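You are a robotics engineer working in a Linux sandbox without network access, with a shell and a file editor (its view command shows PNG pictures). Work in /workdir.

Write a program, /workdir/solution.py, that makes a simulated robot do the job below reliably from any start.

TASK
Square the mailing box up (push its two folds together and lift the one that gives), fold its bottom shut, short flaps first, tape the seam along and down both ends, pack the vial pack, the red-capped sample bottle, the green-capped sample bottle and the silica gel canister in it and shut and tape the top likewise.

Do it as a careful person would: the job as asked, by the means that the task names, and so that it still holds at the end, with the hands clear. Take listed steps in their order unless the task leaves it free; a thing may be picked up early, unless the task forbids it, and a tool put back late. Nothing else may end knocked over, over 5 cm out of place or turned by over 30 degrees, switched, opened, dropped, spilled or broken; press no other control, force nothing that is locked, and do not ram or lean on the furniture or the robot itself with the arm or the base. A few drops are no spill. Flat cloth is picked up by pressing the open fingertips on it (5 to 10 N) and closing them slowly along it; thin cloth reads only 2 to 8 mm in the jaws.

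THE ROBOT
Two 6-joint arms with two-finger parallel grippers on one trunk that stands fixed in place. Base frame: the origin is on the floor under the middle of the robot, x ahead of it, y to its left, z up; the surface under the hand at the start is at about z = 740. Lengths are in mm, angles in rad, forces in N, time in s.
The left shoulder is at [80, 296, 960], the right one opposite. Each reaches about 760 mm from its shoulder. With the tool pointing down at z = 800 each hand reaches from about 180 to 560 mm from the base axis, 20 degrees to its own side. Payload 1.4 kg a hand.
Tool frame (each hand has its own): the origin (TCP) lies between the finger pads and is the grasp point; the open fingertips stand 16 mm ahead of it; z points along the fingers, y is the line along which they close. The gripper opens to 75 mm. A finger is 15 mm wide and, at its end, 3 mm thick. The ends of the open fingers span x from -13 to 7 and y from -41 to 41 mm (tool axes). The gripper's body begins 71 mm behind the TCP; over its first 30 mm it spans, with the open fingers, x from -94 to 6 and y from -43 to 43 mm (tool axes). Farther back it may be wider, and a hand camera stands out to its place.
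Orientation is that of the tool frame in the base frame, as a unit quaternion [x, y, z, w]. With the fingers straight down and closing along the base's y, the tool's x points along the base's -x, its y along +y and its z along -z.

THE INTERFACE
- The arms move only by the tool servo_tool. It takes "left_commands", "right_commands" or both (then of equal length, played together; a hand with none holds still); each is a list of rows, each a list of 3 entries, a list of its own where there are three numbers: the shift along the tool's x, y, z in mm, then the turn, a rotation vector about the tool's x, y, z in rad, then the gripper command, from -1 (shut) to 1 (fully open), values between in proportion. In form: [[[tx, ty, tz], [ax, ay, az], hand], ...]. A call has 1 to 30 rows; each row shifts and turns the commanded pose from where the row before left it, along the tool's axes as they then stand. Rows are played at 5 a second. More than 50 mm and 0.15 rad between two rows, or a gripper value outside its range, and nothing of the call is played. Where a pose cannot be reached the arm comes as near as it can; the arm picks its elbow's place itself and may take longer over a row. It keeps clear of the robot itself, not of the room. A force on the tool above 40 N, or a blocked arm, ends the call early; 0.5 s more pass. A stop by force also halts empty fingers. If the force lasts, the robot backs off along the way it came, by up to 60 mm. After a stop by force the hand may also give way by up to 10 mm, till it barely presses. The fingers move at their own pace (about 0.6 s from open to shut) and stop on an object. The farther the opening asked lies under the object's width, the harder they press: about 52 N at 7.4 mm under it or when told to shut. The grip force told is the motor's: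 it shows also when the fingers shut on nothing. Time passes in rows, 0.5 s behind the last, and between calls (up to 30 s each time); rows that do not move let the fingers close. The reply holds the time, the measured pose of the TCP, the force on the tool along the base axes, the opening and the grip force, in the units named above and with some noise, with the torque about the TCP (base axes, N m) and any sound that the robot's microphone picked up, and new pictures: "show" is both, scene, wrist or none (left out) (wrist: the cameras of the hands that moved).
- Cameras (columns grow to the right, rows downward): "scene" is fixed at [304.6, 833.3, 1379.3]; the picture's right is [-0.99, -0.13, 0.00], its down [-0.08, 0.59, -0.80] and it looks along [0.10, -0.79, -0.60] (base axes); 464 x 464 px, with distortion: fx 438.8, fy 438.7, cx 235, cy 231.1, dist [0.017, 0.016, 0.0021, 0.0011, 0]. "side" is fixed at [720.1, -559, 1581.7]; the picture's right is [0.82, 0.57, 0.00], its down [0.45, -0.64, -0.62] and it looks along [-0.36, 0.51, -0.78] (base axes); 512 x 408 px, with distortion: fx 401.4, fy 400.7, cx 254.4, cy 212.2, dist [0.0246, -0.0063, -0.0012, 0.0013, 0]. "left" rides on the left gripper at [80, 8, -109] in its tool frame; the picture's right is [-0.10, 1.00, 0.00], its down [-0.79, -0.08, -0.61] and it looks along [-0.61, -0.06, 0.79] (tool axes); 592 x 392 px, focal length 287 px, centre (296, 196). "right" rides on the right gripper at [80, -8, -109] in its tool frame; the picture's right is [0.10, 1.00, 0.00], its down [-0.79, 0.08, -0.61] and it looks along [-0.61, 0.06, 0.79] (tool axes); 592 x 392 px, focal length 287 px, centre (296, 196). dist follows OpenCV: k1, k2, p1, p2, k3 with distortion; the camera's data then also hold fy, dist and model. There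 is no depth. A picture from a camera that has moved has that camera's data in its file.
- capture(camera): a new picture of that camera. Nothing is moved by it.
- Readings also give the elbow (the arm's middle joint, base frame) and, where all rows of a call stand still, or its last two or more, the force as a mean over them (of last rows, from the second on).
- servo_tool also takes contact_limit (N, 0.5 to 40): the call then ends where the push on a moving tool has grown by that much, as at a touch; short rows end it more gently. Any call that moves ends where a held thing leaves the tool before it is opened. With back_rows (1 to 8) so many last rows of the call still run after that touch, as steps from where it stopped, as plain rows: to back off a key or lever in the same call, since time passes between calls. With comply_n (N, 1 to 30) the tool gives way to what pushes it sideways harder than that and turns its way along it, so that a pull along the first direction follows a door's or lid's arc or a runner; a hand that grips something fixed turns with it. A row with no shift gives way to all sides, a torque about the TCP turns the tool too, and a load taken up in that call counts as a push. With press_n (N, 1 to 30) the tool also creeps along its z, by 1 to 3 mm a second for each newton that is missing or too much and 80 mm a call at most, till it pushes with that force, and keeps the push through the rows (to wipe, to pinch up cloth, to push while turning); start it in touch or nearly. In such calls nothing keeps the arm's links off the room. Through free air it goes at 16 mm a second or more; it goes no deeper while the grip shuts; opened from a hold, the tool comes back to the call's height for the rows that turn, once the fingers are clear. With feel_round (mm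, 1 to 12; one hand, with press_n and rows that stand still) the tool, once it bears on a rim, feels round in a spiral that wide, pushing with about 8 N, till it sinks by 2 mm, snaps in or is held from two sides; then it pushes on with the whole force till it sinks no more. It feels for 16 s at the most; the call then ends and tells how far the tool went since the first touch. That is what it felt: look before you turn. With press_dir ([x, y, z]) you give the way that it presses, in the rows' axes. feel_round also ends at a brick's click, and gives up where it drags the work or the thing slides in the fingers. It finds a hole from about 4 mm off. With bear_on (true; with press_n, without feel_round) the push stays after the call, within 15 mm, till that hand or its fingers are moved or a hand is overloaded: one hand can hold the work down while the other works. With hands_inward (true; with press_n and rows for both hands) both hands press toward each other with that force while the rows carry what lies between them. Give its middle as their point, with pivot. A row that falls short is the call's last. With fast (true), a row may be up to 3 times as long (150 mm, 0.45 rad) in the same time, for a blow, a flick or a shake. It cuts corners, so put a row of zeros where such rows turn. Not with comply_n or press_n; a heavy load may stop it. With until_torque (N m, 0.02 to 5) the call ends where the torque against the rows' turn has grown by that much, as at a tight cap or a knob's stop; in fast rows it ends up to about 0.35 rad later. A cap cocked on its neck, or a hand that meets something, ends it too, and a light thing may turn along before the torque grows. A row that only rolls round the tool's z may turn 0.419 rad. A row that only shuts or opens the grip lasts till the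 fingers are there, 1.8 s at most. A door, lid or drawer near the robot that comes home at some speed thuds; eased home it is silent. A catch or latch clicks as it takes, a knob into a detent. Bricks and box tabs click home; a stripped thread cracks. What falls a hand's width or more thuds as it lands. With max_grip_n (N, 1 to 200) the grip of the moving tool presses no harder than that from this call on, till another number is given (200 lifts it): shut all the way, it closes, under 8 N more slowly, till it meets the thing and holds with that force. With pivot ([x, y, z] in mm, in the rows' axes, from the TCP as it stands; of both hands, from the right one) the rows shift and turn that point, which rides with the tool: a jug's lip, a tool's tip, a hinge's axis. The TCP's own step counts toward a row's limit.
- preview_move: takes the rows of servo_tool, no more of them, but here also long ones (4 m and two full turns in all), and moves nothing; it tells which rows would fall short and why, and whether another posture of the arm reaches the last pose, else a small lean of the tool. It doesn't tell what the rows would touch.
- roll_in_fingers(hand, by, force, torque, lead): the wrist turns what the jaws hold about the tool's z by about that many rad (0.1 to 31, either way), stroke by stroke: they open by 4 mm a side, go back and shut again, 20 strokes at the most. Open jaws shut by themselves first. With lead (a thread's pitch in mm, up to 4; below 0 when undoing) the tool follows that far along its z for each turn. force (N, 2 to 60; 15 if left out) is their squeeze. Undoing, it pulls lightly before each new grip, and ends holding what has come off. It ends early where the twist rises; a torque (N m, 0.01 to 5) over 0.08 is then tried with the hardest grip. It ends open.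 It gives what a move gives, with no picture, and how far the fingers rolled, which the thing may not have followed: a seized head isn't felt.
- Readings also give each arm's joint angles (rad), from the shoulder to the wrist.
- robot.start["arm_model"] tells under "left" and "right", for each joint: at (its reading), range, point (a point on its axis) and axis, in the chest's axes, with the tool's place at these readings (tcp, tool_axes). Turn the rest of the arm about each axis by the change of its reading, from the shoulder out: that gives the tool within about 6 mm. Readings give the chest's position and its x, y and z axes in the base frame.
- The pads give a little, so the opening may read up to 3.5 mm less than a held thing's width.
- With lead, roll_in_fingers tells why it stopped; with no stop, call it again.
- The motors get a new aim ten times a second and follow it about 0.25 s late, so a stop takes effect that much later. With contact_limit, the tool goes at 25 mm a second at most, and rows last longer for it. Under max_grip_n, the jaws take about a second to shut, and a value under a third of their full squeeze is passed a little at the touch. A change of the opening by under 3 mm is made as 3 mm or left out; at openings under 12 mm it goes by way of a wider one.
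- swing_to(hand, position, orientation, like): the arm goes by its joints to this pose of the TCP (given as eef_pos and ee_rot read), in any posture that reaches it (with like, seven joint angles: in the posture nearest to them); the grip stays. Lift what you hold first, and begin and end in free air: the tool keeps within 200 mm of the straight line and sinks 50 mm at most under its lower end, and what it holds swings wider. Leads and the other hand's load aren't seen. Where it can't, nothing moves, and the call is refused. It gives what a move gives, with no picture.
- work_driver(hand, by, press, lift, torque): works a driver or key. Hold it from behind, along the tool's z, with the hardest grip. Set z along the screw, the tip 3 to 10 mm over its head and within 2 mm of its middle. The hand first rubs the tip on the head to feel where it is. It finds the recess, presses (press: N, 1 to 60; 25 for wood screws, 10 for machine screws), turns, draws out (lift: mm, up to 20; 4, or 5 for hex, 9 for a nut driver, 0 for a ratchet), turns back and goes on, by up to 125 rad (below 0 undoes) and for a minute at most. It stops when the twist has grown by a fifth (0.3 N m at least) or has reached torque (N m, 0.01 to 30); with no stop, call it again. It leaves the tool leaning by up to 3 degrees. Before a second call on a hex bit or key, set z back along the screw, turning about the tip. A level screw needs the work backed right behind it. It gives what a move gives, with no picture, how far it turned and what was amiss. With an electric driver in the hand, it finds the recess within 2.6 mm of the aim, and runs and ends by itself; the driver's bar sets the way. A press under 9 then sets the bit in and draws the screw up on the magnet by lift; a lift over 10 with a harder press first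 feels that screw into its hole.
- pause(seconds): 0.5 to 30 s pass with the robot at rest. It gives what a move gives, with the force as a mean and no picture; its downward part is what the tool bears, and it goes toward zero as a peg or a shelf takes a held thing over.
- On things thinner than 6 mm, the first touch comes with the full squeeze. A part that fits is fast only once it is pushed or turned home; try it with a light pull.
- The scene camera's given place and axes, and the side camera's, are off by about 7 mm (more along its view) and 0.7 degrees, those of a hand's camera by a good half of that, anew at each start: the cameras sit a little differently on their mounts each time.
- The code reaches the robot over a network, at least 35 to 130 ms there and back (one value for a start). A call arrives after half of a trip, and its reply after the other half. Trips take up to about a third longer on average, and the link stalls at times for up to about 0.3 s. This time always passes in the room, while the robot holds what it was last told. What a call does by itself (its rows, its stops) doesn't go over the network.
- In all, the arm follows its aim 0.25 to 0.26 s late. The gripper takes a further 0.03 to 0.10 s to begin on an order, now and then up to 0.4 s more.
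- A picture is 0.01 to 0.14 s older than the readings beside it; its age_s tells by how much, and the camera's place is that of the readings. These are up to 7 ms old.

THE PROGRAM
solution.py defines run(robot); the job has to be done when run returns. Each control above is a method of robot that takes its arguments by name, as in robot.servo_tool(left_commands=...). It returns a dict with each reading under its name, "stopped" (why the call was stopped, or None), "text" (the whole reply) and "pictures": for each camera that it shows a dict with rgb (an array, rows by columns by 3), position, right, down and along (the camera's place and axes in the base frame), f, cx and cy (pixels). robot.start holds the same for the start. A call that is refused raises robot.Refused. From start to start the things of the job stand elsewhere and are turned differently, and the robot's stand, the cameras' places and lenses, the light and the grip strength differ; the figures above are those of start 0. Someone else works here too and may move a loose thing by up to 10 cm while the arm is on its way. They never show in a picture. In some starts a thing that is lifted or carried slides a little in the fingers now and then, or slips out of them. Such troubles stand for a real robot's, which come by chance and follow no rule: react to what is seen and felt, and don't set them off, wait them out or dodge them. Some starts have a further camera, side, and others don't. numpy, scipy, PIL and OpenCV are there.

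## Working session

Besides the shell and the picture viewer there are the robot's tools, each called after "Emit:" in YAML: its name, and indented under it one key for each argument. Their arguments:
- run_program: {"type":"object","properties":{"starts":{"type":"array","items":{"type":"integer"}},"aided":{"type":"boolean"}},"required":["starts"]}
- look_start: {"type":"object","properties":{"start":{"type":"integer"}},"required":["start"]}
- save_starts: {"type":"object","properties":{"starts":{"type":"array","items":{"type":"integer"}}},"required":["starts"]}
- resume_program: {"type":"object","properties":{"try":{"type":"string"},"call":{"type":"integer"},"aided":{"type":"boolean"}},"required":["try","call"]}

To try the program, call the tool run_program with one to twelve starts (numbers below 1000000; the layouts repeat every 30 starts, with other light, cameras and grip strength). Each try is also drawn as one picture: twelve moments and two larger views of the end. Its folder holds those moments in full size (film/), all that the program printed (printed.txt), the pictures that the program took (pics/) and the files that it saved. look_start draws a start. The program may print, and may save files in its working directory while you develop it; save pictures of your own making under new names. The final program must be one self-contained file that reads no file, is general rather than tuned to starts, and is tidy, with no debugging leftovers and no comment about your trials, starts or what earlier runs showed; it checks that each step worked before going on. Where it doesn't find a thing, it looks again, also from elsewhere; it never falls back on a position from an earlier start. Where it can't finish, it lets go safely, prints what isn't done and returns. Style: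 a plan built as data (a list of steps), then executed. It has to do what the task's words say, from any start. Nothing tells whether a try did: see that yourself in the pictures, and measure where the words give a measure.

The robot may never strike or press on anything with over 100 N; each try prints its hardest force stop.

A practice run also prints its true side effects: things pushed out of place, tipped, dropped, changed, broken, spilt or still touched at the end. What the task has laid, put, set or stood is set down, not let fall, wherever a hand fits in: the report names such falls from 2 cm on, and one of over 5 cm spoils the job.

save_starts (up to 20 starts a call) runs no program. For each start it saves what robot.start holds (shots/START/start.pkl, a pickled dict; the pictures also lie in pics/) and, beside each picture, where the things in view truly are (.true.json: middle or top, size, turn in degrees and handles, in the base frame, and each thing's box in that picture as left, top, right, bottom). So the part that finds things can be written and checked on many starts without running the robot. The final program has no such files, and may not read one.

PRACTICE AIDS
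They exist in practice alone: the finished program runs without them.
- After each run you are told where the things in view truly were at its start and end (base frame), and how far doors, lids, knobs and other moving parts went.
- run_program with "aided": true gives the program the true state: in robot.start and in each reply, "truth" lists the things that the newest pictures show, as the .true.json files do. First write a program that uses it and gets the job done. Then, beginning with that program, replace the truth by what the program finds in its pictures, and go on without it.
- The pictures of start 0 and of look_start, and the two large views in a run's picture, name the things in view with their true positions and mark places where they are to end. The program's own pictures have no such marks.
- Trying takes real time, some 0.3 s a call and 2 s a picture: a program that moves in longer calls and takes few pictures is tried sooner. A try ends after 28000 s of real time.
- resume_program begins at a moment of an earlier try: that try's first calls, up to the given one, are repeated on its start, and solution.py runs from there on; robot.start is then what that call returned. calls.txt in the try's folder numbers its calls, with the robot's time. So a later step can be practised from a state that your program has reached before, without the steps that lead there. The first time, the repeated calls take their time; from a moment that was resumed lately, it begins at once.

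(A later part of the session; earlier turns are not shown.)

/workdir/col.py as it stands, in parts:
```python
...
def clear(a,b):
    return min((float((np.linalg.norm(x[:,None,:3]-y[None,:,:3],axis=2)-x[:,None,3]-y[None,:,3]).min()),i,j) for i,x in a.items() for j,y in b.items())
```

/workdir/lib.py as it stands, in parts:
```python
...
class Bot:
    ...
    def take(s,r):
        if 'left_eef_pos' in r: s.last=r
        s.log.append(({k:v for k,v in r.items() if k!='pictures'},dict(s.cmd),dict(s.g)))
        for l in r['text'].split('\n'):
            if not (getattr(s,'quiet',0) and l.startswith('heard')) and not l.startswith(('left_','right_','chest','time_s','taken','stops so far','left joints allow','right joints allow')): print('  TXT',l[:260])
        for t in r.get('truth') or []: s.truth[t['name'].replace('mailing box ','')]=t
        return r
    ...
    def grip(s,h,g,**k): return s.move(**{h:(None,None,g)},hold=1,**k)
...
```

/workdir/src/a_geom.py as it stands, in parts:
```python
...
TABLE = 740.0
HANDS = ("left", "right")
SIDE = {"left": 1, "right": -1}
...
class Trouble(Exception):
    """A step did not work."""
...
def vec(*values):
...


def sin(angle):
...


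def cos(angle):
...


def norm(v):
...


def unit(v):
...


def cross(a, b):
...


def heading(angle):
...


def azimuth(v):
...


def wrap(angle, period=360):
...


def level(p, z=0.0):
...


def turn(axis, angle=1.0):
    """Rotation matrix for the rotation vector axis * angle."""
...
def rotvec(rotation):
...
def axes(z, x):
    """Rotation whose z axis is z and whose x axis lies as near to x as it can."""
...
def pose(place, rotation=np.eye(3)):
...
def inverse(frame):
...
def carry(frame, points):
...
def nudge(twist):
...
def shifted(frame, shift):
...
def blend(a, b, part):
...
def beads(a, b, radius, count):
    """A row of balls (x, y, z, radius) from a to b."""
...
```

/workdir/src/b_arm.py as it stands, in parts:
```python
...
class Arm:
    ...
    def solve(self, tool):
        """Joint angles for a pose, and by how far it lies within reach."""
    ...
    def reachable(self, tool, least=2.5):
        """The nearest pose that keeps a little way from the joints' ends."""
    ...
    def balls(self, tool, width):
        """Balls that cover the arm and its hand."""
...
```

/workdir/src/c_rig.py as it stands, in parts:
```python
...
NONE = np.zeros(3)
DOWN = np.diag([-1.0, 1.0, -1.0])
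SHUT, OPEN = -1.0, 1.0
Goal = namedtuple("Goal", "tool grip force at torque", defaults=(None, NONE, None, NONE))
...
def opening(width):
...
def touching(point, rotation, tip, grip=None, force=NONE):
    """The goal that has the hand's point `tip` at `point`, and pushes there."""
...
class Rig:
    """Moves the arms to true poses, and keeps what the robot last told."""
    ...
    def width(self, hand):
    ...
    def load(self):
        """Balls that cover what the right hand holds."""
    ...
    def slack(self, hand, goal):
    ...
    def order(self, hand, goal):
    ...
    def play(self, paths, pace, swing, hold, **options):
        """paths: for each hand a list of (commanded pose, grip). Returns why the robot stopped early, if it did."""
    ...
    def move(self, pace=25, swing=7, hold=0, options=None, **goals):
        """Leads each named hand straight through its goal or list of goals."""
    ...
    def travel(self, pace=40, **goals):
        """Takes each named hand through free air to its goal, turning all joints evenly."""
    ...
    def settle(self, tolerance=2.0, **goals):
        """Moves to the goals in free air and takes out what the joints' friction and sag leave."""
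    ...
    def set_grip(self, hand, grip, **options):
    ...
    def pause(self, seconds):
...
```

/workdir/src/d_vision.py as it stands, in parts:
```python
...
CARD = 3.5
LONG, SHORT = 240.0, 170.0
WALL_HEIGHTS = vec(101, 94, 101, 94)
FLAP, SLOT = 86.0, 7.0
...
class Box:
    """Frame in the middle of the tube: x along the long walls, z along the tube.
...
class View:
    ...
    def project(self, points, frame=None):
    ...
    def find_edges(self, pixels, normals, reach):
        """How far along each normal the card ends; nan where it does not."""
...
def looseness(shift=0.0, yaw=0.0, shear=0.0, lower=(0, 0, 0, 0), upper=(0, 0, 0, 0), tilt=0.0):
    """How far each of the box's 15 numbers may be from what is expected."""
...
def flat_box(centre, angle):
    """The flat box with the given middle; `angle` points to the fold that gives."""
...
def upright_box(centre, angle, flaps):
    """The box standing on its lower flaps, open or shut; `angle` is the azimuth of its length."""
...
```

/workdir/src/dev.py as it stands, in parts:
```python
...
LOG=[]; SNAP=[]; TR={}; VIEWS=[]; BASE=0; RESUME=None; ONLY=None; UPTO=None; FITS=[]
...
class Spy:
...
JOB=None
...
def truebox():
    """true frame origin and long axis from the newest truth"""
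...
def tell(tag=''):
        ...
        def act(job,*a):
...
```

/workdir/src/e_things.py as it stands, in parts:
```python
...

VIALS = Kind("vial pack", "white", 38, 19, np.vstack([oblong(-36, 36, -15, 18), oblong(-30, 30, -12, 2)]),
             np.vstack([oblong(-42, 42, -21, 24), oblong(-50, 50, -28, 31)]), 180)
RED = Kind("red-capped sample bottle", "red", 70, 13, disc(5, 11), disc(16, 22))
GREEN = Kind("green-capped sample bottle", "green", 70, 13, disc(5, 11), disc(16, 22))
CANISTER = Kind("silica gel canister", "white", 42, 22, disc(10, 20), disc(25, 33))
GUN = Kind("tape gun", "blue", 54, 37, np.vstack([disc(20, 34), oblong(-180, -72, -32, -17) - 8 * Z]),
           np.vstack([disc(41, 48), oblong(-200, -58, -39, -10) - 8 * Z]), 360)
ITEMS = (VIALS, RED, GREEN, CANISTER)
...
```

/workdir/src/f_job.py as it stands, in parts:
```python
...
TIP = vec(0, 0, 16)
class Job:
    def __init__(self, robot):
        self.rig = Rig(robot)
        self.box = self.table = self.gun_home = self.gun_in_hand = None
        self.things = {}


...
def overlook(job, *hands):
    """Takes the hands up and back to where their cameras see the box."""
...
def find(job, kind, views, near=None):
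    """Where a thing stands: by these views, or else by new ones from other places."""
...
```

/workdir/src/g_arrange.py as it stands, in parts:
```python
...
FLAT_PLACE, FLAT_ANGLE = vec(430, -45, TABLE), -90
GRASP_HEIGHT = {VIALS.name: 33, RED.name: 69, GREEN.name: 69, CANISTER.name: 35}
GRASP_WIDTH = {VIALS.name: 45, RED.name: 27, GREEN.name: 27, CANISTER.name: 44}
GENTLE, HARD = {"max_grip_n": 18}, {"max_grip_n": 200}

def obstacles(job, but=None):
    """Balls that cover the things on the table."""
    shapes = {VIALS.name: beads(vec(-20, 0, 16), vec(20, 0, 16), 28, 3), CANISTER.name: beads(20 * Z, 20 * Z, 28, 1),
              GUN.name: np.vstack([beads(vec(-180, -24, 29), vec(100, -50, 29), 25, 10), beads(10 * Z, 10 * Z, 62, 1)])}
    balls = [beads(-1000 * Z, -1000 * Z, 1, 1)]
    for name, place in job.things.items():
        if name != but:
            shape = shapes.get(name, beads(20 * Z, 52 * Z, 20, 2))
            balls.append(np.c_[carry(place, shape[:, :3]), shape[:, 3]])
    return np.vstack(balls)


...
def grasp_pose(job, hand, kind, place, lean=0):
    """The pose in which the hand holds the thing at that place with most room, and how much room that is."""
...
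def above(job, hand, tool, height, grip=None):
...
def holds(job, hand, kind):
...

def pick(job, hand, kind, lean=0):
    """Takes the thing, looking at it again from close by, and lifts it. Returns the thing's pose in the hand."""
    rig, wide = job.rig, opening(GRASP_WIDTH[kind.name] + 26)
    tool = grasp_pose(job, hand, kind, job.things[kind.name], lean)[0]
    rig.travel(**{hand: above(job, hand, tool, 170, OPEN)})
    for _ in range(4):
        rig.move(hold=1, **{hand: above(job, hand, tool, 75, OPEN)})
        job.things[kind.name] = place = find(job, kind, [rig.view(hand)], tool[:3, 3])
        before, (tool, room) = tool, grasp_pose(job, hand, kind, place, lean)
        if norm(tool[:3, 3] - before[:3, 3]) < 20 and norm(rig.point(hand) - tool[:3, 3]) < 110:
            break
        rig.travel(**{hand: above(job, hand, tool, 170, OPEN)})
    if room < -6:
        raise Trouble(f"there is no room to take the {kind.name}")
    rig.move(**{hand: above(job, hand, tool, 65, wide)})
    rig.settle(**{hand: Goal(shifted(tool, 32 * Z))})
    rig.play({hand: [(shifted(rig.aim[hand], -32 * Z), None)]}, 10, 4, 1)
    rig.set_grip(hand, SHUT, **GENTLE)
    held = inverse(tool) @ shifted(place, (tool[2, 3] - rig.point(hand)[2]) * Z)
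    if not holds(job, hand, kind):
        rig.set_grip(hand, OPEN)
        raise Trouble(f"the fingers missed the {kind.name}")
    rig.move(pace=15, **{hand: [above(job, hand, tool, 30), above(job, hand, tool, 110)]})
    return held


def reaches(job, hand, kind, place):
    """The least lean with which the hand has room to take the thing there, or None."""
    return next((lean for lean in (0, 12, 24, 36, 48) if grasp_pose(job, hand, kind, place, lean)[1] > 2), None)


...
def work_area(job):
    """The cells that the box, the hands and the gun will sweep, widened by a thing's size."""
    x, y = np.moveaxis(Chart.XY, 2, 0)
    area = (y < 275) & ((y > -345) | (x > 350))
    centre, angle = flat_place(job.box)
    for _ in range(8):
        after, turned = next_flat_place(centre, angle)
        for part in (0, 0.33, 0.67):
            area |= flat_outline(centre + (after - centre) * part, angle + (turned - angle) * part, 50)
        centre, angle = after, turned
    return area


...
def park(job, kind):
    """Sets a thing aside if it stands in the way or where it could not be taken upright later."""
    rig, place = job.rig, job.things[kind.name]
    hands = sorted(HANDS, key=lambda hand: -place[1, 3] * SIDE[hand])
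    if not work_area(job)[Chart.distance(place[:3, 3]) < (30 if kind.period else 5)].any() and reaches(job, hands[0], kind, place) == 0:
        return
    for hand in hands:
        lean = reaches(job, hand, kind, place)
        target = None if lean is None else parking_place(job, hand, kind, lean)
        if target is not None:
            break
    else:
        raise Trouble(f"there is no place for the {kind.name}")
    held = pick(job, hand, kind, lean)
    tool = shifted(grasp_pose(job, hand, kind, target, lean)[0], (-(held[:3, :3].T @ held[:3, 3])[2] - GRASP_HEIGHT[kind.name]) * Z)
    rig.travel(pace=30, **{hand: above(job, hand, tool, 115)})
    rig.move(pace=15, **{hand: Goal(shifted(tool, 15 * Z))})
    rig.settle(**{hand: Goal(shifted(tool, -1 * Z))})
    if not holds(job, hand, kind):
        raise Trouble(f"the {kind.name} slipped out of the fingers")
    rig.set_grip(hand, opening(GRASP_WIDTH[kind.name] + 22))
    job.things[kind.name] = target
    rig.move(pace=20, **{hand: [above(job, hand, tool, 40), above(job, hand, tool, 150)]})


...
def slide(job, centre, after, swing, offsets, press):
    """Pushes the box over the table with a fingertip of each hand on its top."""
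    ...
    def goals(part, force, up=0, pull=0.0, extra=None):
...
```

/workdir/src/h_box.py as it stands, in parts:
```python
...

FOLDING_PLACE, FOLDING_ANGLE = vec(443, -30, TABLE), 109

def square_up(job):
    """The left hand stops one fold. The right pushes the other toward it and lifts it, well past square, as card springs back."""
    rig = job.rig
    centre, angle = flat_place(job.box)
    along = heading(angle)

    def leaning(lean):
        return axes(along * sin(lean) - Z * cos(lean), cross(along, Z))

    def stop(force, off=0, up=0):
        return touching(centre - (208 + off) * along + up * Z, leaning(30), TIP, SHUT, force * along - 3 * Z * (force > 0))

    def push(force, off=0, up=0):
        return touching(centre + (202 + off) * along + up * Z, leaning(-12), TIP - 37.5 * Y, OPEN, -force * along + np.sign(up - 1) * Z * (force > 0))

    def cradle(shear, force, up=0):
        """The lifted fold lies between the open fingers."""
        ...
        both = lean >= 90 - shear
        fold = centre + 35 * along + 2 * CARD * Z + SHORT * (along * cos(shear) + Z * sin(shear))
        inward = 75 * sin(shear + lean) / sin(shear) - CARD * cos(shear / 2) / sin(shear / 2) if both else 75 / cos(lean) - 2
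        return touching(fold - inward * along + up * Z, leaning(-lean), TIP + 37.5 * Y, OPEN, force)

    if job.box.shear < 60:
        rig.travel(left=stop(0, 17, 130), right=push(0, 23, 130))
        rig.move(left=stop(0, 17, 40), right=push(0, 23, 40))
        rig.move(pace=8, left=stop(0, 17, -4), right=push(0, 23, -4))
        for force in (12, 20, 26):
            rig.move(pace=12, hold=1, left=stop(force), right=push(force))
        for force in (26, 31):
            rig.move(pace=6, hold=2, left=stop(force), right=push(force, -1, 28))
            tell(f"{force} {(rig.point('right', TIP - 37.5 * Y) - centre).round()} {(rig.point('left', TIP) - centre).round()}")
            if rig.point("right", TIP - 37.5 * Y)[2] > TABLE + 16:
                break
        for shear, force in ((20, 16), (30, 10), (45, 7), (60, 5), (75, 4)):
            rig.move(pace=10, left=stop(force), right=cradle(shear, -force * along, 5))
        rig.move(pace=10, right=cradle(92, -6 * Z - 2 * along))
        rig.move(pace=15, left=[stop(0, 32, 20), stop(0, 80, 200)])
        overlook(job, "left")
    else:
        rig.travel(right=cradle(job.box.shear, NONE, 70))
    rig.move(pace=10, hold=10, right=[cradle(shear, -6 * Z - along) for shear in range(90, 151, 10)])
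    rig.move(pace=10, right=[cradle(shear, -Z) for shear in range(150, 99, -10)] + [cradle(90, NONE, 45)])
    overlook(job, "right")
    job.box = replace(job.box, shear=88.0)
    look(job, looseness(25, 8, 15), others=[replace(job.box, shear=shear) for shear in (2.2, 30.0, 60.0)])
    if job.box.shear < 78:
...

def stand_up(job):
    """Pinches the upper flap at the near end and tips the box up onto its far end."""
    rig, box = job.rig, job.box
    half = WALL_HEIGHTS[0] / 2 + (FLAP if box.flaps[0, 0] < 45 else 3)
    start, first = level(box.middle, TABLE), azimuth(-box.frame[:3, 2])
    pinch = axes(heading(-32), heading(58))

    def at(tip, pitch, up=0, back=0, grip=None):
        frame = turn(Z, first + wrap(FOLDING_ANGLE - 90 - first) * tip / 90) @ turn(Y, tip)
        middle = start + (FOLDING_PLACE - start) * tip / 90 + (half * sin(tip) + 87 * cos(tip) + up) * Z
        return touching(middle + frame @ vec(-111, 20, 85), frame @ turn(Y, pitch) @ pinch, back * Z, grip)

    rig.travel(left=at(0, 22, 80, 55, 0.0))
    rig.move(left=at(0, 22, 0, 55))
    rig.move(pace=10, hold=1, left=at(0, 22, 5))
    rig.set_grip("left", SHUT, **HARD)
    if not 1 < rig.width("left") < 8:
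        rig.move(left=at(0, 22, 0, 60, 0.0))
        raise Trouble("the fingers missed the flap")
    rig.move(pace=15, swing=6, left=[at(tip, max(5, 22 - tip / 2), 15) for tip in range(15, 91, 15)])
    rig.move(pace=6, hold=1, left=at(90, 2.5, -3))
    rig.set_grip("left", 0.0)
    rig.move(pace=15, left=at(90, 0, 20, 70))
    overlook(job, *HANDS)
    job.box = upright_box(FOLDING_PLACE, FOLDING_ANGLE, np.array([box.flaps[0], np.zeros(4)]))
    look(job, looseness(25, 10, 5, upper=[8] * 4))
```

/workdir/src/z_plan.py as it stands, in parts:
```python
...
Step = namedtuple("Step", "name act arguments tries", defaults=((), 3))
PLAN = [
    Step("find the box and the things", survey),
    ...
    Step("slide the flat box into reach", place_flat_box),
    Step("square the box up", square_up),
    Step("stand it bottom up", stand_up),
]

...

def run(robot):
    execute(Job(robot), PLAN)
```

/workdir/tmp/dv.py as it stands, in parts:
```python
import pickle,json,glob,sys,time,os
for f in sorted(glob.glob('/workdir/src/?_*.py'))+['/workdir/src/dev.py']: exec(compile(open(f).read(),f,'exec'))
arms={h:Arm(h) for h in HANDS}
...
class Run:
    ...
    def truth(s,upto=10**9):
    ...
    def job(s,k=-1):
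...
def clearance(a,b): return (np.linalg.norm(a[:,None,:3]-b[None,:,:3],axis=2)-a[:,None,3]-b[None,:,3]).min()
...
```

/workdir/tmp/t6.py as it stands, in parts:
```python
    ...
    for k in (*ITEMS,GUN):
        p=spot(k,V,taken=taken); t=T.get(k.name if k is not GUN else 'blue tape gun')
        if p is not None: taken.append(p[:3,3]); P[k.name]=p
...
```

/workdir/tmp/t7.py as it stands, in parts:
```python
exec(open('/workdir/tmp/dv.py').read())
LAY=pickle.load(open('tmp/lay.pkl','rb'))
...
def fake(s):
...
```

View /workdir/tmp/m.png

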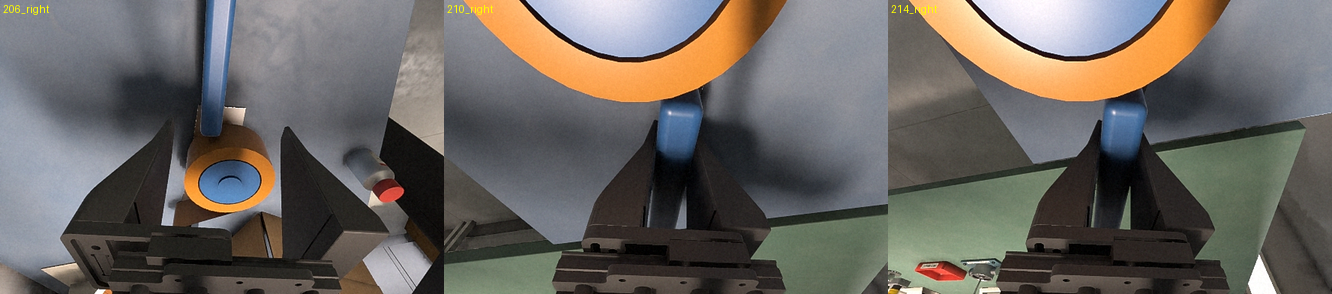

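```bash
cd /workdir && python3 - <<'E'
exec(open('/workdir/tmp/dv.py').read())
T=Run('68:0').truth()
for n in ('vial pack','red-capped sample bottle','silica gel canister','blue tape gun'): print(n,T[n]['size'])
p='src/h_box.py'; s=open(p).read()
s=s.replace('''    def stop(force, off=0, up=0):
        return touching(centre - (208 + off) * along + up * Z, leaning(30), TIP, SHUT, force * along - 3 * Z * (force > 0))
''','''    def stop(force, off=0, up=0):
        return touching(centre - (208 + off) * along + up * Z, leaning(slant), TIP, SHUT, force * along - min(9, force) * Z)

    def span():
        return norm(rig.point("right", TIP - 37.5 * Y) - rig.point("left", TIP))
''')
s=s.replace('''    along = heading(angle)

    def leaning''','''    along, slant, most = heading(angle), (40, 48, 34)[job.attempt % 3], 27 + 3 * min(job.attempt, 2)

    def leaning''')
s=s.replace('''        rig.move(pace=8, left=stop(0, 17, -4), right=push(0, 23, -4))
        for force in (12, 20, 26):
            rig.move(pace=12, hold=1, left=stop(force), right=push(force))
        for force in (26, 31):
            rig.move(pace=6, hold=2, left=stop(force), right=push(force, -1, 28))
            tell(f"{force} {(rig.point('right', TIP - 37.5 * Y) - centre).round()} {(rig.point('left', TIP) - centre).round()}")
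            if rig.point("right", TIP - 37.5 * Y)[2] > TABLE + 16:
                break
        for shear, force in ((20, 16), (30, 10), (45, 7), (60, 5), (75, 4)):
            rig.move(pace=10, left=stop(force), right=cradle(shear, -force * along, 5))
        rig.move(pace=10, right=cradle(92, -6 * Z - 2 * along))
        rig.move(pace=15, left=[stop(0, 32, 20), stop(0, 80, 200)])
''','''        rig.move(pace=8, left=stop(0, 14, -6), right=push(0, 20, -4))
        rig.move(pace=10, left=stop(10), right=push(10))
        flat = span()
        for force in (19, most):
            rig.move(pace=12, left=stop(force), right=push(force))
        rig.move(pace=6, hold=3, left=stop(most), right=push(most, -1, 28))
        for shear, force in ((20, 17), (30, 11), (45, 7)):
            rig.move(pace=10, left=stop(force), right=cradle(shear, -force * along, 5))
        if span() > flat - 14:
            rig.move(pace=10, left=[stop(7), stop(0, 20), stop(0, 20, 90)], right=[push(7), push(0, 20), push(0, 20, 90)])
            raise Trouble("the fold did not give")
        rig.move(pace=10, left=[stop(5), stop(4)], right=[cradle(60, -5 * along, 5), cradle(75, -4 * along, 5)])
        rig.move(pace=10, right=cradle(92, -6 * Z - 2 * along))
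        rig.move(pace=15, left=[stop(0, 25, 20), stop(0, 40, 200)])
''')
s=s.replace('FOLDING_PLACE, FOLDING_ANGLE = vec(443, -30, TABLE), 109','FOLDING_ANGLE = 109\nBOTTOM_PLACE, PACKING_PLACE, TIPPING_PLACE = vec(443, -30, TABLE), vec(410, -10, TABLE), vec(480, 0, TABLE)')
s=s.replace('def stand_up(job):','def stand_up(job, place):').replace('(FOLDING_PLACE - start)','(place - start)').replace('upright_box(FOLDING_PLACE,','upright_box(place,')
s+='''def lid(box):
    """The frame on the upright box's top: x along the seam toward the left hand, y toward the robot."""
    return box.frame @ pose(WALL_HEIGHTS[0] / 2 * Z)


def on_box(job, point, rotation, tip, grip=None, force=NONE):
    """Like touching, but in the axes of the box's top."""
    frame = lid(job.box)
    return touching(carry(frame, point), frame[:3, :3] @ rotation, tip, grip, frame[:3, :3] @ force)


def face_robot(job):
    """Slides the taped box to where both hands reach its end walls."""
    for _ in range(5):
        frame = lid(job.box)
        centre, angle = frame[:3, 3] + 2 * Z, azimuth(frame[:3, 0])
        if norm(level(centre - TIPPING_PLACE)) < 22 and abs(angle - 90) < 7:
            return
        after = level(TIPPING_PLACE, centre[2])
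        slide(job, centre, after, 90 - angle, {hand: 85 * SIDE[hand] * frame[:3, 0] + 15 * frame[:3, 1] for hand in HANDS}, 5)
        overlook(job, *HANDS)
        job.box = upright_box(after, 90, job.box.flaps)
        look(job, looseness(25, 10))
    raise Trouble("the box will not slide into place")


def tip_over(job):
    """Lifts the box between two fingertips, off its middle, so that it swings onto its side with the open end nearest."""
    rig, frame = job.rig, lid(job.box)
    start, first = carry(frame, vec(0, 60, -50)), azimuth(frame[:3, 0])
    top, end = level(start, 990) + 20 * X, level(start, 884) + 35 * X

    def both(*stages):
        return {hand: [at(hand, *stage) for stage in stages] for hand in HANDS}

    def at(hand, point, roll, force=0, gap=0):
        inward, way = -SIDE[hand] * heading(first), heading(first - 90) * cos(50) - Z * sin(50)
        rotation = axes(way * cos(78) + inward * sin(78), -way) @ turn(Z, SIDE[hand] * (128 - roll))
        return touching(point - (124.5 + gap) * inward, rotation, TIP, SHUT, force * inward + 0.6 * Z * (force > 0))

    rig.travel(**{hand: at(hand, start + 110 * Z, 0, 0, 40) for hand in HANDS})
    rig.move(pace=20, **both((start, 0, 0, 30)))
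    rig.settle(**{hand: at(hand, start, 0, 0, 10) for hand in HANDS})
    rig.move(pace=8, hold=1, **both((start, 0, 11)))
    rig.move(pace=8, swing=4.5, hold=3, **both((top, 75, 11)))
    tell("top")
    rig.move(pace=8, swing=4.5, hold=1, **both((end, 90, 11)))
    rig.move(pace=10, **both((end, 90, 0, 30), (end + 110 * Z, 90, 0, 40)))
    overlook(job, *HANDS)
    upright, back = job.box, heading(first + 90)
    job.box = Box(pose(level(end, TABLE + CARD + SHORT / 2), axes(back, cross(Z, back))), 90.0, upright.flaps[::-1])
    look(job, looseness(25, 10, 5), others=[upright])
    if job.box.frame[2, 2] > 0.5:
        raise Trouble("the box has not tipped over")


'''
open(p,'w').write(s)
p='src/f_job.py'; s=open(p).read()
s=s.replace("        self.things = {}\n","        self.things, self.attempt, self.trim = {}, 0, np.zeros(4)\n"); open(p,'w').write(s)

p='src/g_arrange.py'; s=open(p).read()
a=s.index('def pick(job'); b=s.index('def reaches(')
s=s[:a]+'''def take(job, hand, kind, grasp, squeeze):
    """Shuts the fingers on the thing, having looked at it from close by. `grasp` tells the tool's pose for its place."""
    rig, wide, height = job.rig, opening(GRASP_WIDTH[kind.name] + 30), 130 if kind is GUN else 75
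    tool = grasp(job.things[kind.name])
    for _ in range(4):
        rig.travel(**{hand: above(job, hand, tool, 170, OPEN)})
        rig.move(hold=1, **{hand: above(job, hand, tool, height, OPEN)})
        job.things[kind.name] = place = find(job, kind, [rig.view(hand)], job.things[kind.name][:3, 3])
        before, tool = tool, grasp(place)
        if norm(tool[:3, 3] - before[:3, 3]) < 20 and norm(rig.point(hand) - tool[:3, 3]) < height + 35:
            break
    rig.move(**{hand: above(job, hand, tool, 65, wide)})
    rig.settle(**{hand: Goal(shifted(tool, 36 * Z))})
    rig.play({hand: [(shifted(rig.aim[hand], -36 * Z), None)]}, 10, 4, 1)
    rig.set_grip(hand, SHUT, **squeeze)
    if not holds(job, hand, kind):
        rig.set_grip(hand, OPEN)
        raise Trouble(f"the fingers missed the {kind.name}")
    return tool


def pick(job, hand, kind, lean=0):
    """Lifts the thing. Returns how far above its foot it is held."""
    def grasp(place):
        tool, room = grasp_pose(job, hand, kind, place, lean)
        if room < -6:
            raise Trouble(f"there is no room to take the {kind.name}")
        return tool

    tool = take(job, hand, kind, grasp, GENTLE)
    height = job.rig.point(hand)[2] - TABLE
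    job.rig.move(pace=15, **{hand: [above(job, hand, tool, 30), above(job, hand, tool, 110)]})
    return height


'''+s[b:]
s=s.replace('''    held = pick(job, hand, kind, lean)
    tool = shifted(grasp_pose(job, hand, kind, target, lean)[0], (-(held[:3, :3].T @ held[:3, 3])[2] - GRASP_HEIGHT[kind.name]) * Z)
''','''    height = pick(job, hand, kind, lean)
    tool = shifted(grasp_pose(job, hand, kind, target, lean)[0], (height - GRASP_HEIGHT[kind.name]) * Z)
''')
s=s.replace("CANISTER.name: 44}","CANISTER.name: 44, GUN.name: 22}")
s=s.replace('''GENTLE, HARD =''','''GUN_REST = pose(vec(480, -420, TABLE), turn(Z, 70))
GUN_BALLS = np.vstack([beads(vec(-180, -24, 29), vec(100, -50, 29), 25, 10), beads(10 * Z, 10 * Z, 62, 1)])
GENTLE, HARD =''')
s=s.replace('''    shapes = {VIALS.name: beads(vec(-20, 0, 16), vec(20, 0, 16), 28, 3), CANISTER.name: beads(20 * Z, 20 * Z, 28, 1),
              GUN.name: np.vstack([beads(vec(-180, -24, 29), vec(100, -50, 29), 25, 10), beads(10 * Z, 10 * Z, 62, 1)])}
''','''    shapes = {VIALS.name: beads(vec(-20, 0, 16), vec(20, 0, 16), 28, 3), CANISTER.name: beads(20 * Z, 20 * Z, 28, 1), GUN.name: GUN_BALLS}
''')
s=s.replace("area = (y < 275) & ((y > -345) | (x > 350))","area = (y < 275) & ((y > -345) | (x > 340))")
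open(p,'w').write(s)
E
cat > src/i_flaps.py <<'E'
# ---------------------------------------------------------------- folding the flaps

TAPING_PLACE, TAPING_ANGLE = vec(430, -105, TABLE), 130
FAR, NEAR = 0, 2


def with_flaps(box, angles):
    """The box with some of its upper flaps at new angles."""
    flaps = box.flaps.copy()
    flaps[1, list(angles)] = list(angles.values())
    return replace(box, flaps=flaps)


def fold_short_flaps(job):
    """Both hands fold a short flap each, keeping pace so that the box stays put, and crease it far down into the box."""
    rig = job.rig

    def at(hand, angle, force=0.0, gap=0.0, up=0.0):
        inward = -SIDE[hand] * X
        lean, radius = np.interp(angle, (0, 45, 90, 135, 170), (12, 24, 38, 28, 4)), np.interp(angle, (90, 135), (68, 60))
        twist = np.interp(angle, (0, 45, 90, 135), (10, 5, -10, -5)) * (hand == "right")
        way, face = inward * sin(angle) + Z * cos(angle), Z * sin(angle) - inward * cos(angle)
        gap += 2 + (FLAP - radius) * np.tan(np.radians(max(0, 43 - lean - angle)))
        return on_box(job, -LONG / 2 * inward + (up - 4) * Z + radius * way + gap * face,
                      turn(face, twist) @ axes(inward * sin(lean) - Z * cos(lean), -inward),
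                      vec(np.interp(angle + lean, (80, 100), (-13, 7)), 0, 16), 0.2, -force * face)

    def folded(hand):
        return min(range(-10, 171, 2), key=lambda angle: norm(at(hand, angle).tool[:3, 3] - rig.point(hand)))

    rig.travel(**{hand: at(hand, 0, 0, 35, 45) for hand in HANDS})
    rig.move(pace=12, **{hand: at(hand, 0, 0, 12) for hand in HANDS})
    aim, forces = 0, {hand: 2.0 for hand in HANDS}
    for _ in range(18):
        rig.move(pace=8, hold=1, **{hand: at(hand, aim, forces[hand]) for hand in HANDS})
        angles = {hand: folded(hand) for hand in HANDS}
        forces = {hand: np.clip(forces[hand] + 0.2 * (aim - angles[hand]), 1, 14) for hand in HANDS}
        if min(angles.values()) > 84:
            break
        aim = sum(angles.values()) / 2 + 16
    rig.move(pace=10, hold=2, **{hand: [at(hand, angle, 4) for angle in range(105, 166, 15)] for hand in HANDS})
    rig.pause(10)
    reached = min(map(folded, HANDS))
    tell(f"n{_} reached {[folded(h) for h in HANDS]}")
    rig.move(pace=12, **{hand: [at(hand, angle, 0, 3) for angle in range(165, 74, -15)] + [at(hand, 70, 0, 10, 60)] for hand in HANDS})
    overlook(job, *HANDS)
    job.box = with_flaps(job.box, {1: 92, 3: 92})
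    look(job, looseness(20, 8, 5, upper=(8, 0, 8, 0)))
    if reached < 145:
        raise Trouble("a short flap did not go all the way down")


def flap_pinch(job, side, angle, back=0.0, press=0.0, up=0.0, grip=None):
    """The left hand's hold on the end of a long flap that stands at that angle."""
    inward = Y if side == FAR else -Y
    roll, lead = (turn(cross(Z, inward), a) for a in (angle, angle + 5 * (press > 0)))
    point = -SHORT / 2 * inward + roll @ vec(102, 0, 58) + up * Z
    return on_box(job, point, lead @ axes(-X * cos(20) - Z * sin(20), -Z), back * Z, grip, -press * Z)


def pinch_long_flap(job, side):
    rig, angle = job.rig, job.box.flaps[1, side]
    rig.travel(left=flap_pinch(job, side, angle, 65, up=45, grip=0.0))
    rig.move(left=flap_pinch(job, side, angle, 55))
    rig.settle(left=flap_pinch(job, side, angle))
    rig.set_grip("left", SHUT, **HARD)
    if not 1 < rig.width("left") < 8:
        rig.move(left=flap_pinch(job, side, angle, 60, grip=0.0))
        raise Trouble("the fingers missed the flap")


def turn_for_taping(job):
    """Carries the pinched box to where the tape gun reaches all of its seam."""
    start, first, path = job.box.middle, azimuth(job.box.frame[:3, 0]), []
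    for part, up in ((0, 4), (0.25, 4), (0.5, 4), (0.75, 4), (1, 4), (1, 0)):
        job.box = upright_box(start + (TAPING_PLACE - start) * part, first + (TAPING_ANGLE - first) * part, job.box.flaps)
        path.append(flap_pinch(job, FAR, job.box.flaps[1, FAR], up=up))
    job.rig.move(pace=12, swing=3.5, hold=2, left=path)
    look(job, looseness(15, 8, 5, upper=(8, 0, 5, 0)), ("right",))


def fold_long_flap(job, side):
    """Rolls a long flap down over the short ones and creases it. It springs back half way."""
    rig = job.rig
    pinch_long_flap(job, side)
    if side == FAR:
        turn_for_taping(job)
    first = job.box.flaps[1, side]
    rig.move(pace=8, swing=4.5, hold=1, left=[flap_pinch(job, side, angle, press=7) for angle in np.linspace(first, 78, 6)])
    rig.pause(10)
    tell("rolled")
    rig.move(pace=10, hold=1, left=[flap_pinch(job, side, 60, press=3), flap_pinch(job, side, 46, press=1)])
    rig.set_grip("left", -0.4)
    rig.move(pace=12, left=[flap_pinch(job, side, 46, 60), flap_pinch(job, side, 46, 65, up=60)])
    overlook(job, "left")
    before, job.box = job.box, with_flaps(job.box, {side: 46})
    look(job, looseness(15, 6, 5, upper=(12, 0, 12, 0)), others=[before])
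    if job.box.flaps[1, side] < 33:
        raise Trouble("a long flap has not folded")


E
cat > src/j_tape.py <<'E'
# ---------------------------------------------------------------- the tape gun

HANDLE, ROLLER, GUN_MIDDLE = vec(-100, -24.5, 29), vec(106.5, -58, 31), vec(-15, -12.5, 24)
GUN_WEIGHT = 4.6
TAPING_GRASP = pose(HANDLE + 3 * X, axes(-Z, X))
ROLL_RIMS = ((55.0, 1), (39.5, -1))
HALFWAY = pose(vec(450, -450, 1080), turn(Z, 20) @ turn(Y, -60) @ DOWN)


def gun_pose(job):
    return job.rig.tool("right") @ job.gun_in_hand


def bearing_gun(job, gun, force=NONE):
    """The goal that has the gun in that pose, bears its weight and pushes with its roller."""
    roller, weight = carry(gun, ROLLER), GUN_WEIGHT * Z
    return Goal(gun @ inverse(job.gun_in_hand), None, force + weight, roller, cross(carry(gun, GUN_MIDDLE) - roller, weight) / 1000)


def gun_above(job, place, height):
    return bearing_gun(job, above(job, "right", place @ inverse(job.gun_in_hand), height).tool @ job.gun_in_hand)


def measure_gun(job, on_table=False):
    """Fits the rims of the roll of tape to the hand's own picture. On the table the gun lies level; in the air it may tilt."""
    rig, view = job.rig, job.rig.view("right")
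    gun, ways = gun_pose(job), np.array([heading(angle) for angle in range(110, 251, 2)])
    rims = np.vstack([ways * radius + GUN.height * Z for radius, _ in ROLL_RIMS])
    outward = np.vstack([ways * sign for _, sign in ROLL_RIMS])
    freedoms = np.eye(6)[[0, 1, 2 if on_table else 4]]
    if on_table:
        gun = gun @ pose(HANDLE) @ pose(NONE, turn(Y, np.degrees(gun[2, 0]))) @ pose(-HANDLE)

    def moved(twist):
        return gun @ pose(HANDLE) @ nudge(twist) @ pose(-HANDLE)

    for reach in (60, 40, 20, 10, 5, 4):
        pixels = view.project(carry(gun, rims))
        normals = view.project(carry(gun, rims + outward)) - pixels
        normals /= np.linalg.norm(normals, axis=1, keepdims=True)
        offsets = view.find_edges(pixels, normals, reach)
        found = np.isfinite(offsets) & (pixels[:, 1] > 5)
        if found.sum() < 25:
            raise Trouble("the gun does not sit in the hand as it should")
        rates = np.array([((view.project(carry(moved(f * 0.01), rims)) - pixels) * normals).sum(1) / 0.01 for f in freedoms]).T
        gun = moved(np.linalg.lstsq(rates[found], offsets[found], rcond=None)[0] @ freedoms)
    job.gun_in_hand = inverse(rig.tool("right")) @ gun


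def take_gun(job, grasp):
    rig = job.rig
    tool = take(job, "right", GUN, lambda place: place @ grasp, HARD)
    job.gun_in_hand = inverse(rig.tool("right")) @ shifted(rig.tool("right") @ inverse(grasp), (tool[2, 3] - rig.point("right")[2]) * Z)
    if grasp is TAPING_GRASP:
        measure_gun(job, on_table=True)
    rig.held = np.c_[carry(job.gun_in_hand, GUN_BALLS[:, :3]), GUN_BALLS[:, 3]]
    rig.move(pace=12, right=[gun_above(job, job.things[GUN.name], height) for height in (25, 100)])


def lay_gun(job, place):
    rig = job.rig
    rig.travel(pace=25, right=gun_above(job, place, 100))
    if not holds(job, "right", GUN):
        raise Trouble("the gun slipped out of the fingers")
    rig.move(pace=15, right=gun_above(job, place, 30))
    rig.settle(right=gun_above(job, place, 14))
    tool = place @ inverse(job.gun_in_hand)
    rig.move(pace=6, hold=1, right=[bearing_gun(job, place), Goal(tool)])
    rig.set_grip("right", opening(60))
    job.things[GUN.name], job.gun_in_hand, rig.held = place, None, rig.held[:0]
    rig.move(pace=20, right=[above(job, "right", tool, 50), above(job, "right", tool, 150)])


def move_gun(job, home):
    """Carries the gun between its home and the place where the hand can take it the way round that taping needs."""
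    rig, target = job.rig, job.gun_home if home else GUN_REST
    grasps = [pose(HANDLE - 5 * X, turn(Y, -lean) @ DOWN) for lean in (0, 10, 20, 30, 40)]
    take_gun(job, max(grasps, key=lambda g: min(6, *[rig.slack("right", Goal(p @ g)) for p in (job.things[GUN.name], target)])))
    lay_gun(job, target)


# ---------------------------------------------------------------- taping

def roll_to(job, along, height, lean, push=0.0, press=0.0, pace=8):
    """Leads the gun's roller to a place on the line of the seam. Returns where it got to, in the axes of the box's top."""
    frame, attitude = lid(job.box), axes(Y, -X * sin(lean) - Z * cos(lean))
    gun = frame @ pose(vec(along, job.trim[0], height), turn(job.trim[1:]) @ attitude) @ pose(-ROLLER)
    goal = bearing_gun(job, gun, frame[:3, :3] @ vec(push, 0, -press))
    if pace:
        job.rig.move(pace=pace, swing=3.5 * pace / 8, hold=2, right=goal)
    else:
        job.rig.travel(pace=30, right=goal)
    reached = inverse(frame) @ gun_pose(job)
    roller = carry(reached, ROLLER)
    job.trim = np.clip(job.trim - 0.5 * np.r_[roller[1], rotvec(reached[:3, :3] @ attitude.T)], -vec(25, 8, 8, 8), vec(25, 8, 8, 8))
    gtell(job, (along, height, lean, push, press), roller)
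    return roller


def seam_hold(job, along, force, up=0.0, lean=55):
    """The left hand's open fingers hold both long flaps down."""
    return on_box(job, vec(along, 0, 2 + up), axes(-X * sin(lean) - Z * cos(lean), X), vec(7, 0, 16), OPEN, -force * Z)


def edge_hold(job, force, up=0.0):
    """The left hand's shut fingers hold the box down beside the tape's lane."""
    way = heading(-50)
    return on_box(job, vec(95, -68, 2 + up), axes(-way * sin(45) - Z * cos(45), -way), vec(-7, 0, 16), SHUT, -force * Z)


def tape_seam(job):
    rig = job.rig
    take_gun(job, TAPING_GRASP)
    rig.travel(pace=25, right=bearing_gun(job, HALFWAY @ job.gun_in_hand))
    rig.travel(left=seam_hold(job, 145, 0, 85))
    rig.move(left=seam_hold(job, 75, 0, 75))
    for up, force in ((30, 3), (10, 6), (0, 13)):
        rig.move(pace=8, hold=1, left=seam_hold(job, 75, force, up))
    rig.move(pace=10, left=seam_hold(job, 80, 14, 0, 40))
    rig.move(pace=10, hold=1, left=seam_hold(job, 85, 19, 0, 30))
    job.box, job.trim = with_flaps(job.box, {FAR: 90, NEAR: 90}), np.zeros(4)
    tell("held")
    roll_to(job, -185, 30, -35, pace=0)
    measure_gun(job)
    roll_to(job, -165, -55, -40, pace=16)
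    roll_to(job, -165, -58, -40)
    for height in (-60, -48, -25, -5):
        wall = roll_to(job, -138, height, -40, 3.5)[0]
    for height in range(3, 50, 5):
        if roll_to(job, -138, height, -40, 3.5)[0] > wall + 11:
            break
    for stage in ((-112, 14, -35, 2, 4), (-95, 14, -25, 1, 7), (-70, 14, -10, 0, 8), (-40, 14, 0, 0, 8), (-10, 14, 5, 0, 8)):
        roll_to(job, *stage)
    rig.move(pace=12, left=[seam_hold(job, 85, 0, 0, 30), seam_hold(job, 90, 0, 45, 30)])
    rig.travel(left=edge_hold(job, 0, 45))
    rig.move(pace=12, left=edge_hold(job, 0, 10))
    for force in (8, 16):
        rig.move(pace=10, hold=1, left=edge_hold(job, force))
    for stage in ((20, 14, 10, 0, 8), (50, 14, 10, 0, 8), (80, 14, 10, 0, 8), (105, 14, 30, 0, 7), (115, 14, 48, 0, 6),
                  (134, 0, 65, -2), (134, -5, 74, -2), (134, -12, 74, -3), (134, -12, 74, -6), (134, -25, 74, -6),
                  (134, -35, 74, -6), (134, -48, 62, -6), (134, -60, 62, -6)):
        roll_to(job, *stage)
    for lean in (50, 40, 34, 28, 20):
        rig.heard.clear()
        roll_to(job, 134, -60, lean, -4)
        if any("snap" in sound for sound in rig.heard):
            break
    roll_to(job, 170, -60, 25)
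    roll_to(job, 175, 50, 15, pace=16)
    roll_to(job, 0, 90, 0, pace=24)
    rig.move(pace=15, left=[edge_hold(job, 0), edge_hold(job, 0, 90)])
    rig.travel(pace=25, right=bearing_gun(job, HALFWAY @ job.gun_in_hand))
    overlook(job, "left")
    measure_gun(job)
    lay_gun(job, GUN_REST)
    overlook(job, "right")
    look(job, looseness(15, 8, 5, upper=(8, 0, 8, 0)))


E
cat > src/k_pack.py <<'E'
# ---------------------------------------------------------------- packing

FLOOR = TABLE + 7
BERTHS = {VIALS.name: (0, -35), RED.name: (-17, -21), GREEN.name: (18, 3), CANISTER.name: (-21, 34)}


def in_box(job, hand, along, across, height):
    """The tool pointing down into the box, closing across it."""
    frame = lid(job.box)
    return pose(level(carry(frame, vec(along, across, 0)), FLOOR + height), axes(-Z, SIDE[hand] * frame[:3, 0]))


def pack(job, kind):
    """Stands the thing near the middle of the box, where the short flaps will pass it."""
    rig, place = job.rig, job.things[kind.name]
    hand = "left" if place[1, 3] > 0 else "right"
    height = pick(job, hand, kind)
    tool = in_box(job, hand, *BERTHS[kind.name], height)
    rig.move(**{hand: above(job, hand, rig.tool(hand), 110)})
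    rig.travel(pace=30, **{hand: above(job, hand, tool, 215)})
    if not holds(job, hand, kind):
        raise Trouble(f"the {kind.name} slipped out of the fingers")
    rig.move(pace=15, **{hand: [above(job, hand, tool, up) for up in (170, 130, 95)]})
    rig.settle(**{hand: above(job, hand, tool, 75)})
    rig.move(pace=10, **{hand: above(job, hand, tool, 40)})
    rig.settle(**{hand: Goal(shifted(tool, 8 * Z))})
    rig.play({hand: [(shifted(rig.aim[hand], -10 * Z), None)]}, 5, 4, 1)
    rig.set_grip(hand, opening(GRASP_WIDTH[kind.name] + 10))
    del job.things[kind.name]
    if kind is VIALS:
        rig.move(pace=12, **{hand: Goal(shifted(tool, 40 * Z))})
        rig.move(pace=12, hold=2, **{hand: Goal(in_box(job, hand, 0, 5, 75), SHUT)})
        rig.move(pace=8, hold=1, **{hand: [Goal(in_box(job, hand, 0, across, 32)) for across in (5, -37)]})
        tool = in_box(job, hand, 0, -20, 32)
    rig.move(pace=15, **{hand: [above(job, hand, tool, up) for up in (0, 40, 80, 130, 200)]})
    overlook(job, hand)
    itell(job)


E
python3 - <<'E'
p='/workdir/src/z_plan.py'; s=open(p).read()
s=s.replace('''    Step("square the box up", square_up),
    Step("stand it bottom up", stand_up),
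''','''    Step("lay the tape gun ready", move_gun, (False,)),
    Step("square the box up", square_up),
    Step("stand it bottom up", stand_up, (BOTTOM_PLACE,)),
    *shutting("bottom"),
    Step("turn the box to face the robot", face_robot),
    Step("tip it onto its side", tip_over),
    Step("stand it on its bottom", stand_up, (PACKING_PLACE,)),
    *[Step(f"pack the {kind.name}", pack, (kind,)) for kind in ITEMS],
    *shutting("top"),
    Step("put the tape gun back", move_gun, (True,)),
''').replace('''PLAN = [''','''

def shutting(end):
    return [Step(f"{end}: fold the short flaps", fold_short_flaps),
            Step(f"{end}: fold the far long flap", fold_long_flap, (FAR,)),
            Step(f"{end}: fold the near long flap", fold_long_flap, (NEAR,)),
            Step(f"{end}: tape the seam", tape_seam)]


PLAN = [''')
open(p,'w').write(s)
p='/workdir/src/dev.py'; s=open(p).read()
s=s.replace('def run(robot):','''def truelid():
    t=truebox(); b=JOB.box
    if not t: return lid(b)
    x=level(t[1]); x=unit(x)*np.sign(x@b.frame[:3,0]); n=cross(Z,x); c=t[0]-86.75*n*np.sign((t[0]-b.middle)@n)
    return pose(c+50.5*Z,axes(Z,x))
def gtrue(job):
    from scipy.optimize import least_squares
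    t=TR['blue tape gun']; c=vec(*t['centre']); v=vec(*t['handles'][0])-c; G0=gun_pose(job)[:3,:3]
    def res(w):
        G=turn(w)@G0; hz=np.hypot(*G[:2,0])
        return np.r_[(G@vec(-94,-16.8,0)-v)/.5,(np.degrees(np.arccos(G[2,2]))-t['tilt'])/.4,wrap(azimuth(G[:,0])-t['yaw'])*hz/.4,w/3]
    G=turn(least_squares(res,np.zeros(3)+.01).x)@G0; return pose(c+G@vec(35,7.5,-29),G)
GT=[0]
def gtell(job,cmd,roller):
    h=''.join(l[7] for e in LOG[GT[0]:] for l in e[1].get('text','').split('\\n') if l.startswith('heard')); GT[0]=len(LOG); o=''
    if 'blue tape gun' in TR:
        g=inverse(truelid())@gtrue(job); o=f"{carry(g,ROLLER).round()} l{np.degrees(np.arctan2(-g[0,0],-g[2,0])):.0f} sk{g[0,2]*57:.0f} ti{g[2,2]*57:.0f}"
    if VERB: print(' ',*cmd,roller.round(),o,h)
VERB=True
def itell(job):
    if TR: f=inverse(truelid()); print('   ',[(k.name[0],carry(f,vec(*TR[k.name]['centre'])).round(),TR[k.name].get('tilt')) for k in ITEMS if k.name in TR and k.name not in job.things])
def run(robot):''')
open(p,'w').write(s)
E
cat > tmp/dry.py <<'E'
exec(open('/workdir/tmp/t7.py').read().split("if __name__")[0])
s0=int(sys.argv[1]); j=fake(s0); rig=j.rig; rig.reply=dict(rig.reply); j.box=flat_box(FLAT_PLACE,-90); j.gun_home=j.things.setdefault(GUN.name,pose(vec(555,-385,740),turn(Z,-16)))
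for k,p in zip(ITEMS,((397,350),(290,-500),(353,470),(490,330))): j.things[k.name]=pose(vec(*p,740),turn(Z,8))
REP=[]; TRACE=[]
def setp(h,T):
    rig.reply[h+'_eef_pos']=T[:3,3]; rig.reply[h+'_ee_rot']=Rotation.from_matrix(T[:3,:3]).as_quat()
def note(kind,cmd,ln):
    B={h:arms[h].balls(rig.tool(h),(rig.grip[h]+1)*37.5) for h in HANDS}; R=np.vstack([B['right'],rig.load()])
    TRACE.append((STEP,ln,B['left'],R))
    for h,o in cmd.items():
        sl=arms[h].slack(o); q=arms[h].solve(o)[0]; col=(np.hypot(*(B[h][-34:,:2]-arms[h].base[:2]).T)-B[h][-34:,3]).min()
        REP.append((ln,h,sl.min(),int(sl.argmin()),clearance(B['left'],R),col,np.degrees(q[2])))
def line():
    f=sys._getframe(2)
    while f.f_code.co_name in('settle','move','roll_to','overlook','travel','mv','tv'): f=f.f_back
    return f"{f.f_code.co_name}:{f.f_lineno}"
def mv(self,pace=25,swing=7,hold=0,options=None,**goals):
    P={h:[g] if isinstance(g,Goal) else g for h,g in goals.items()}; ln=line()
    for i in range(max(map(len,P.values()))):
        G={h:p[min(i,len(p)-1)] for h,p in P.items()}; A={h:rig.tool(h) for h in G}; O={h:self.order(h,g) for h,g in G.items()}
        for h,g in G.items():
            if g.grip is not None: rig.grip[h]=g.grip
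        for f in(.33,.67,1):
            for h,g in G.items(): setp(h,blend(A[h],g.tool,f))
            note('m',{h:blend(rig.aim[h],O[h],f) for h in G},ln)
        rig.aim.update(O)
def tv(self,pace=40,**goals):
    ln=line(); Q={h:(arms[h].solve(rig.tool(h))[0],arms[h].solve(arms[h].reachable(g.tool))[0]) for h,g in goals.items()}
    for f in np.linspace(0,1,9)[1:]:
        for h in goals: setp(h,arms[h].tool(Q[h][0]+(Q[h][1]-Q[h][0])*f))
        note('t',{h:rig.tool(h) if f<1 else self.order(h,g) for h,g in goals.items()},ln)
    for h,g in goals.items(): rig.aim[h]=self.order(h,g); rig.grip[h]=rig.grip[h] if g.grip is None else g.grip
def pl(self,paths,*a,**k):
    for h,p in paths.items(): setp(h,p[-1][0]); rig.aim[h]=p[-1][0]
Rig.move=mv; Rig.travel=tv; Rig.settle=lambda s,**g:mv(s,**g); Rig.play=pl; Rig.pause=lambda s,t:0; Rig.view=lambda s,n:None; Rig.width=lambda s,h:3
Rig.set_grip=lambda s,h,g,**k:s.grip.__setitem__(h,g)
look=lambda *a,**k:0; find=lambda job,kind,*a:job.things[kind.name]; holds=lambda *a:True; measure_gun=lambda *a,**k:0; tell=gtell=itell=lambda *a:0
for st in PLAN[6:]:
    STEP=st.name; REP.clear(); things=obstacles(j); n0=len(TRACE)
    try: st.act(j,*st.arguments)
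    except Trouble as e: print('  TROUBLE',e)
    bad={}
    for ln,h,sl,k,cl,col,el in REP:
        for key,val,lim in ((f'{ln}{h[0]} j{k}',sl,2),(f'{ln} arms',cl,15),(f'{ln}{h[0]} col',col,110),(f'{ln}{h[0]} elb',-el,-140)):
            if val<lim: bad[key]=min(bad.get(key,999),round(val))
    print(st.name,bad)
pickle.dump(TRACE,open('/workdir/tmp/trace.pkl','wb'))
E
./bd && python3 tmp/dry.py 0
```

```text
vial pack [80.0, 45.0, 38.0]
red-capped sample bottle [38.0, 38.0, 70.0]
silica gel canister [44.0, 44.0, 42.0]
blue tape gun [307.0, 125.0, 58.0]
lay the tape gun ready {}
square the box up {'square_up:50l j3': -4, 'square_up:55r j3': -2}
stand it bottom up {'stand_up:74l elb': -157, 'stand_up:75l elb': -170, 'stand_up:76l elb': -168, 'stand_up:81l elb': -157, 'stand_up:81l j6': -22, 'stand_up:82l j6': -17, 'stand_up:84l j6': -26, 'stand_up:85l j3': -3, 'stand_up:85r j3': -2}
bottom: fold the short flaps {'fold_short_flaps:31l j3': 0, 'fold_short_flaps:31r j3': -12, 'fold_short_flaps:32r j3': -4, 'fold_short_flaps:35r j3': -2, 'fold_short_flaps:41 arms': 9, 'fold_short_flaps:45 arms': 3, 'fold_short_flaps:45r j3': -22, 'fold_short_flaps:46r j3': -19, 'fold_short_flaps:46l j3': 0}
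bottom: fold the far long flap {'fold_long_flap:89l elb': -146, 'fold_long_flap:92l elb': -146, 'fold_long_flap:94l elb': -150, 'fold_long_flap:95l j3': -5}
bottom: fold the near long flap {'fold_long_flap:89l elb': -144, 'fold_long_flap:92l elb': -144, 'fold_long_flap:94l elb': -149, 'fold_long_flap:95l j3': -5}
bottom: tape the seam {'tape_seam:142 arms': -16, 'tape_seam:145 arms': -7, 'tape_seam:145r elb': -141, 'tape_seam:148 arms': -5, 'tape_seam:149 arms': -9, 'tape_seam:150 arms': -7, 'tape_seam:153l j3': -5}
turn the box to face the robot {'face_robot:110l j3': -5}
tip it onto its side {}
stand it on its bottom {'stand_up:74l elb': -151, 'stand_up:75l elb': -162, 'stand_up:76l elb': -159, 'stand_up:81l elb': -149, 'stand_up:85l j3': 1, 'stand_up:85r j3': 1}
pack the vial pack {'pack:36l j3': -3}
pack the red-capped sample bottle {'pack:36r j3': -3}
pack the green-capped sample bottle {'pack:36l j3': -3}
pack the silica gel canister {'pack:36l j3': -3}
top: fold the short flaps {'fold_short_flaps:41 arms': 9, 'fold_short_flaps:45 arms': 3, 'fold_short_flaps:46l j3': -3, 'fold_short_flaps:46r j3': -3}
top: fold the far long flap {'fold_long_flap:89l elb': -147, 'fold_long_flap:89l j3': -4, 'fold_long_flap:92l j3': 1, 'fold_long_flap:92l elb': -145, 'fold_long_flap:94l elb': -158, 'fold_long_flap:95l elb': -147, 'fold_long_flap:95l j3': -5}
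top: fold the near long flap {'pinch_long_flap:63l elb': -146, 'pinch_long_flap:64l elb': -150, '<lambda>:35l elb': -147, 'fold_long_flap:89l elb': -146, 'fold_long_flap:89l j3': -2, 'fold_long_flap:92l elb': -144, 'fold_long_flap:94l elb': -156, 'fold_long_flap:95l elb': -145, 'fold_long_flap:95l j3': -5}
top: tape the seam {'tape_seam:133r elb': -142, 'tape_seam:142r elb': -147, 'tape_seam:142 arms': -16, 'tape_seam:145 arms': -7, 'tape_seam:145r elb': -152, 'tape_seam:148 arms': -5, 'tape_seam:148r elb': -150, 'tape_seam:149 arms': -9, 'tape_seam:149r elb': -144, 'tape_seam:150 arms': -7, 'tape_seam:153l j3': -5, 'tape_seam:156r j3': 0}
put the tape gun back {}
```

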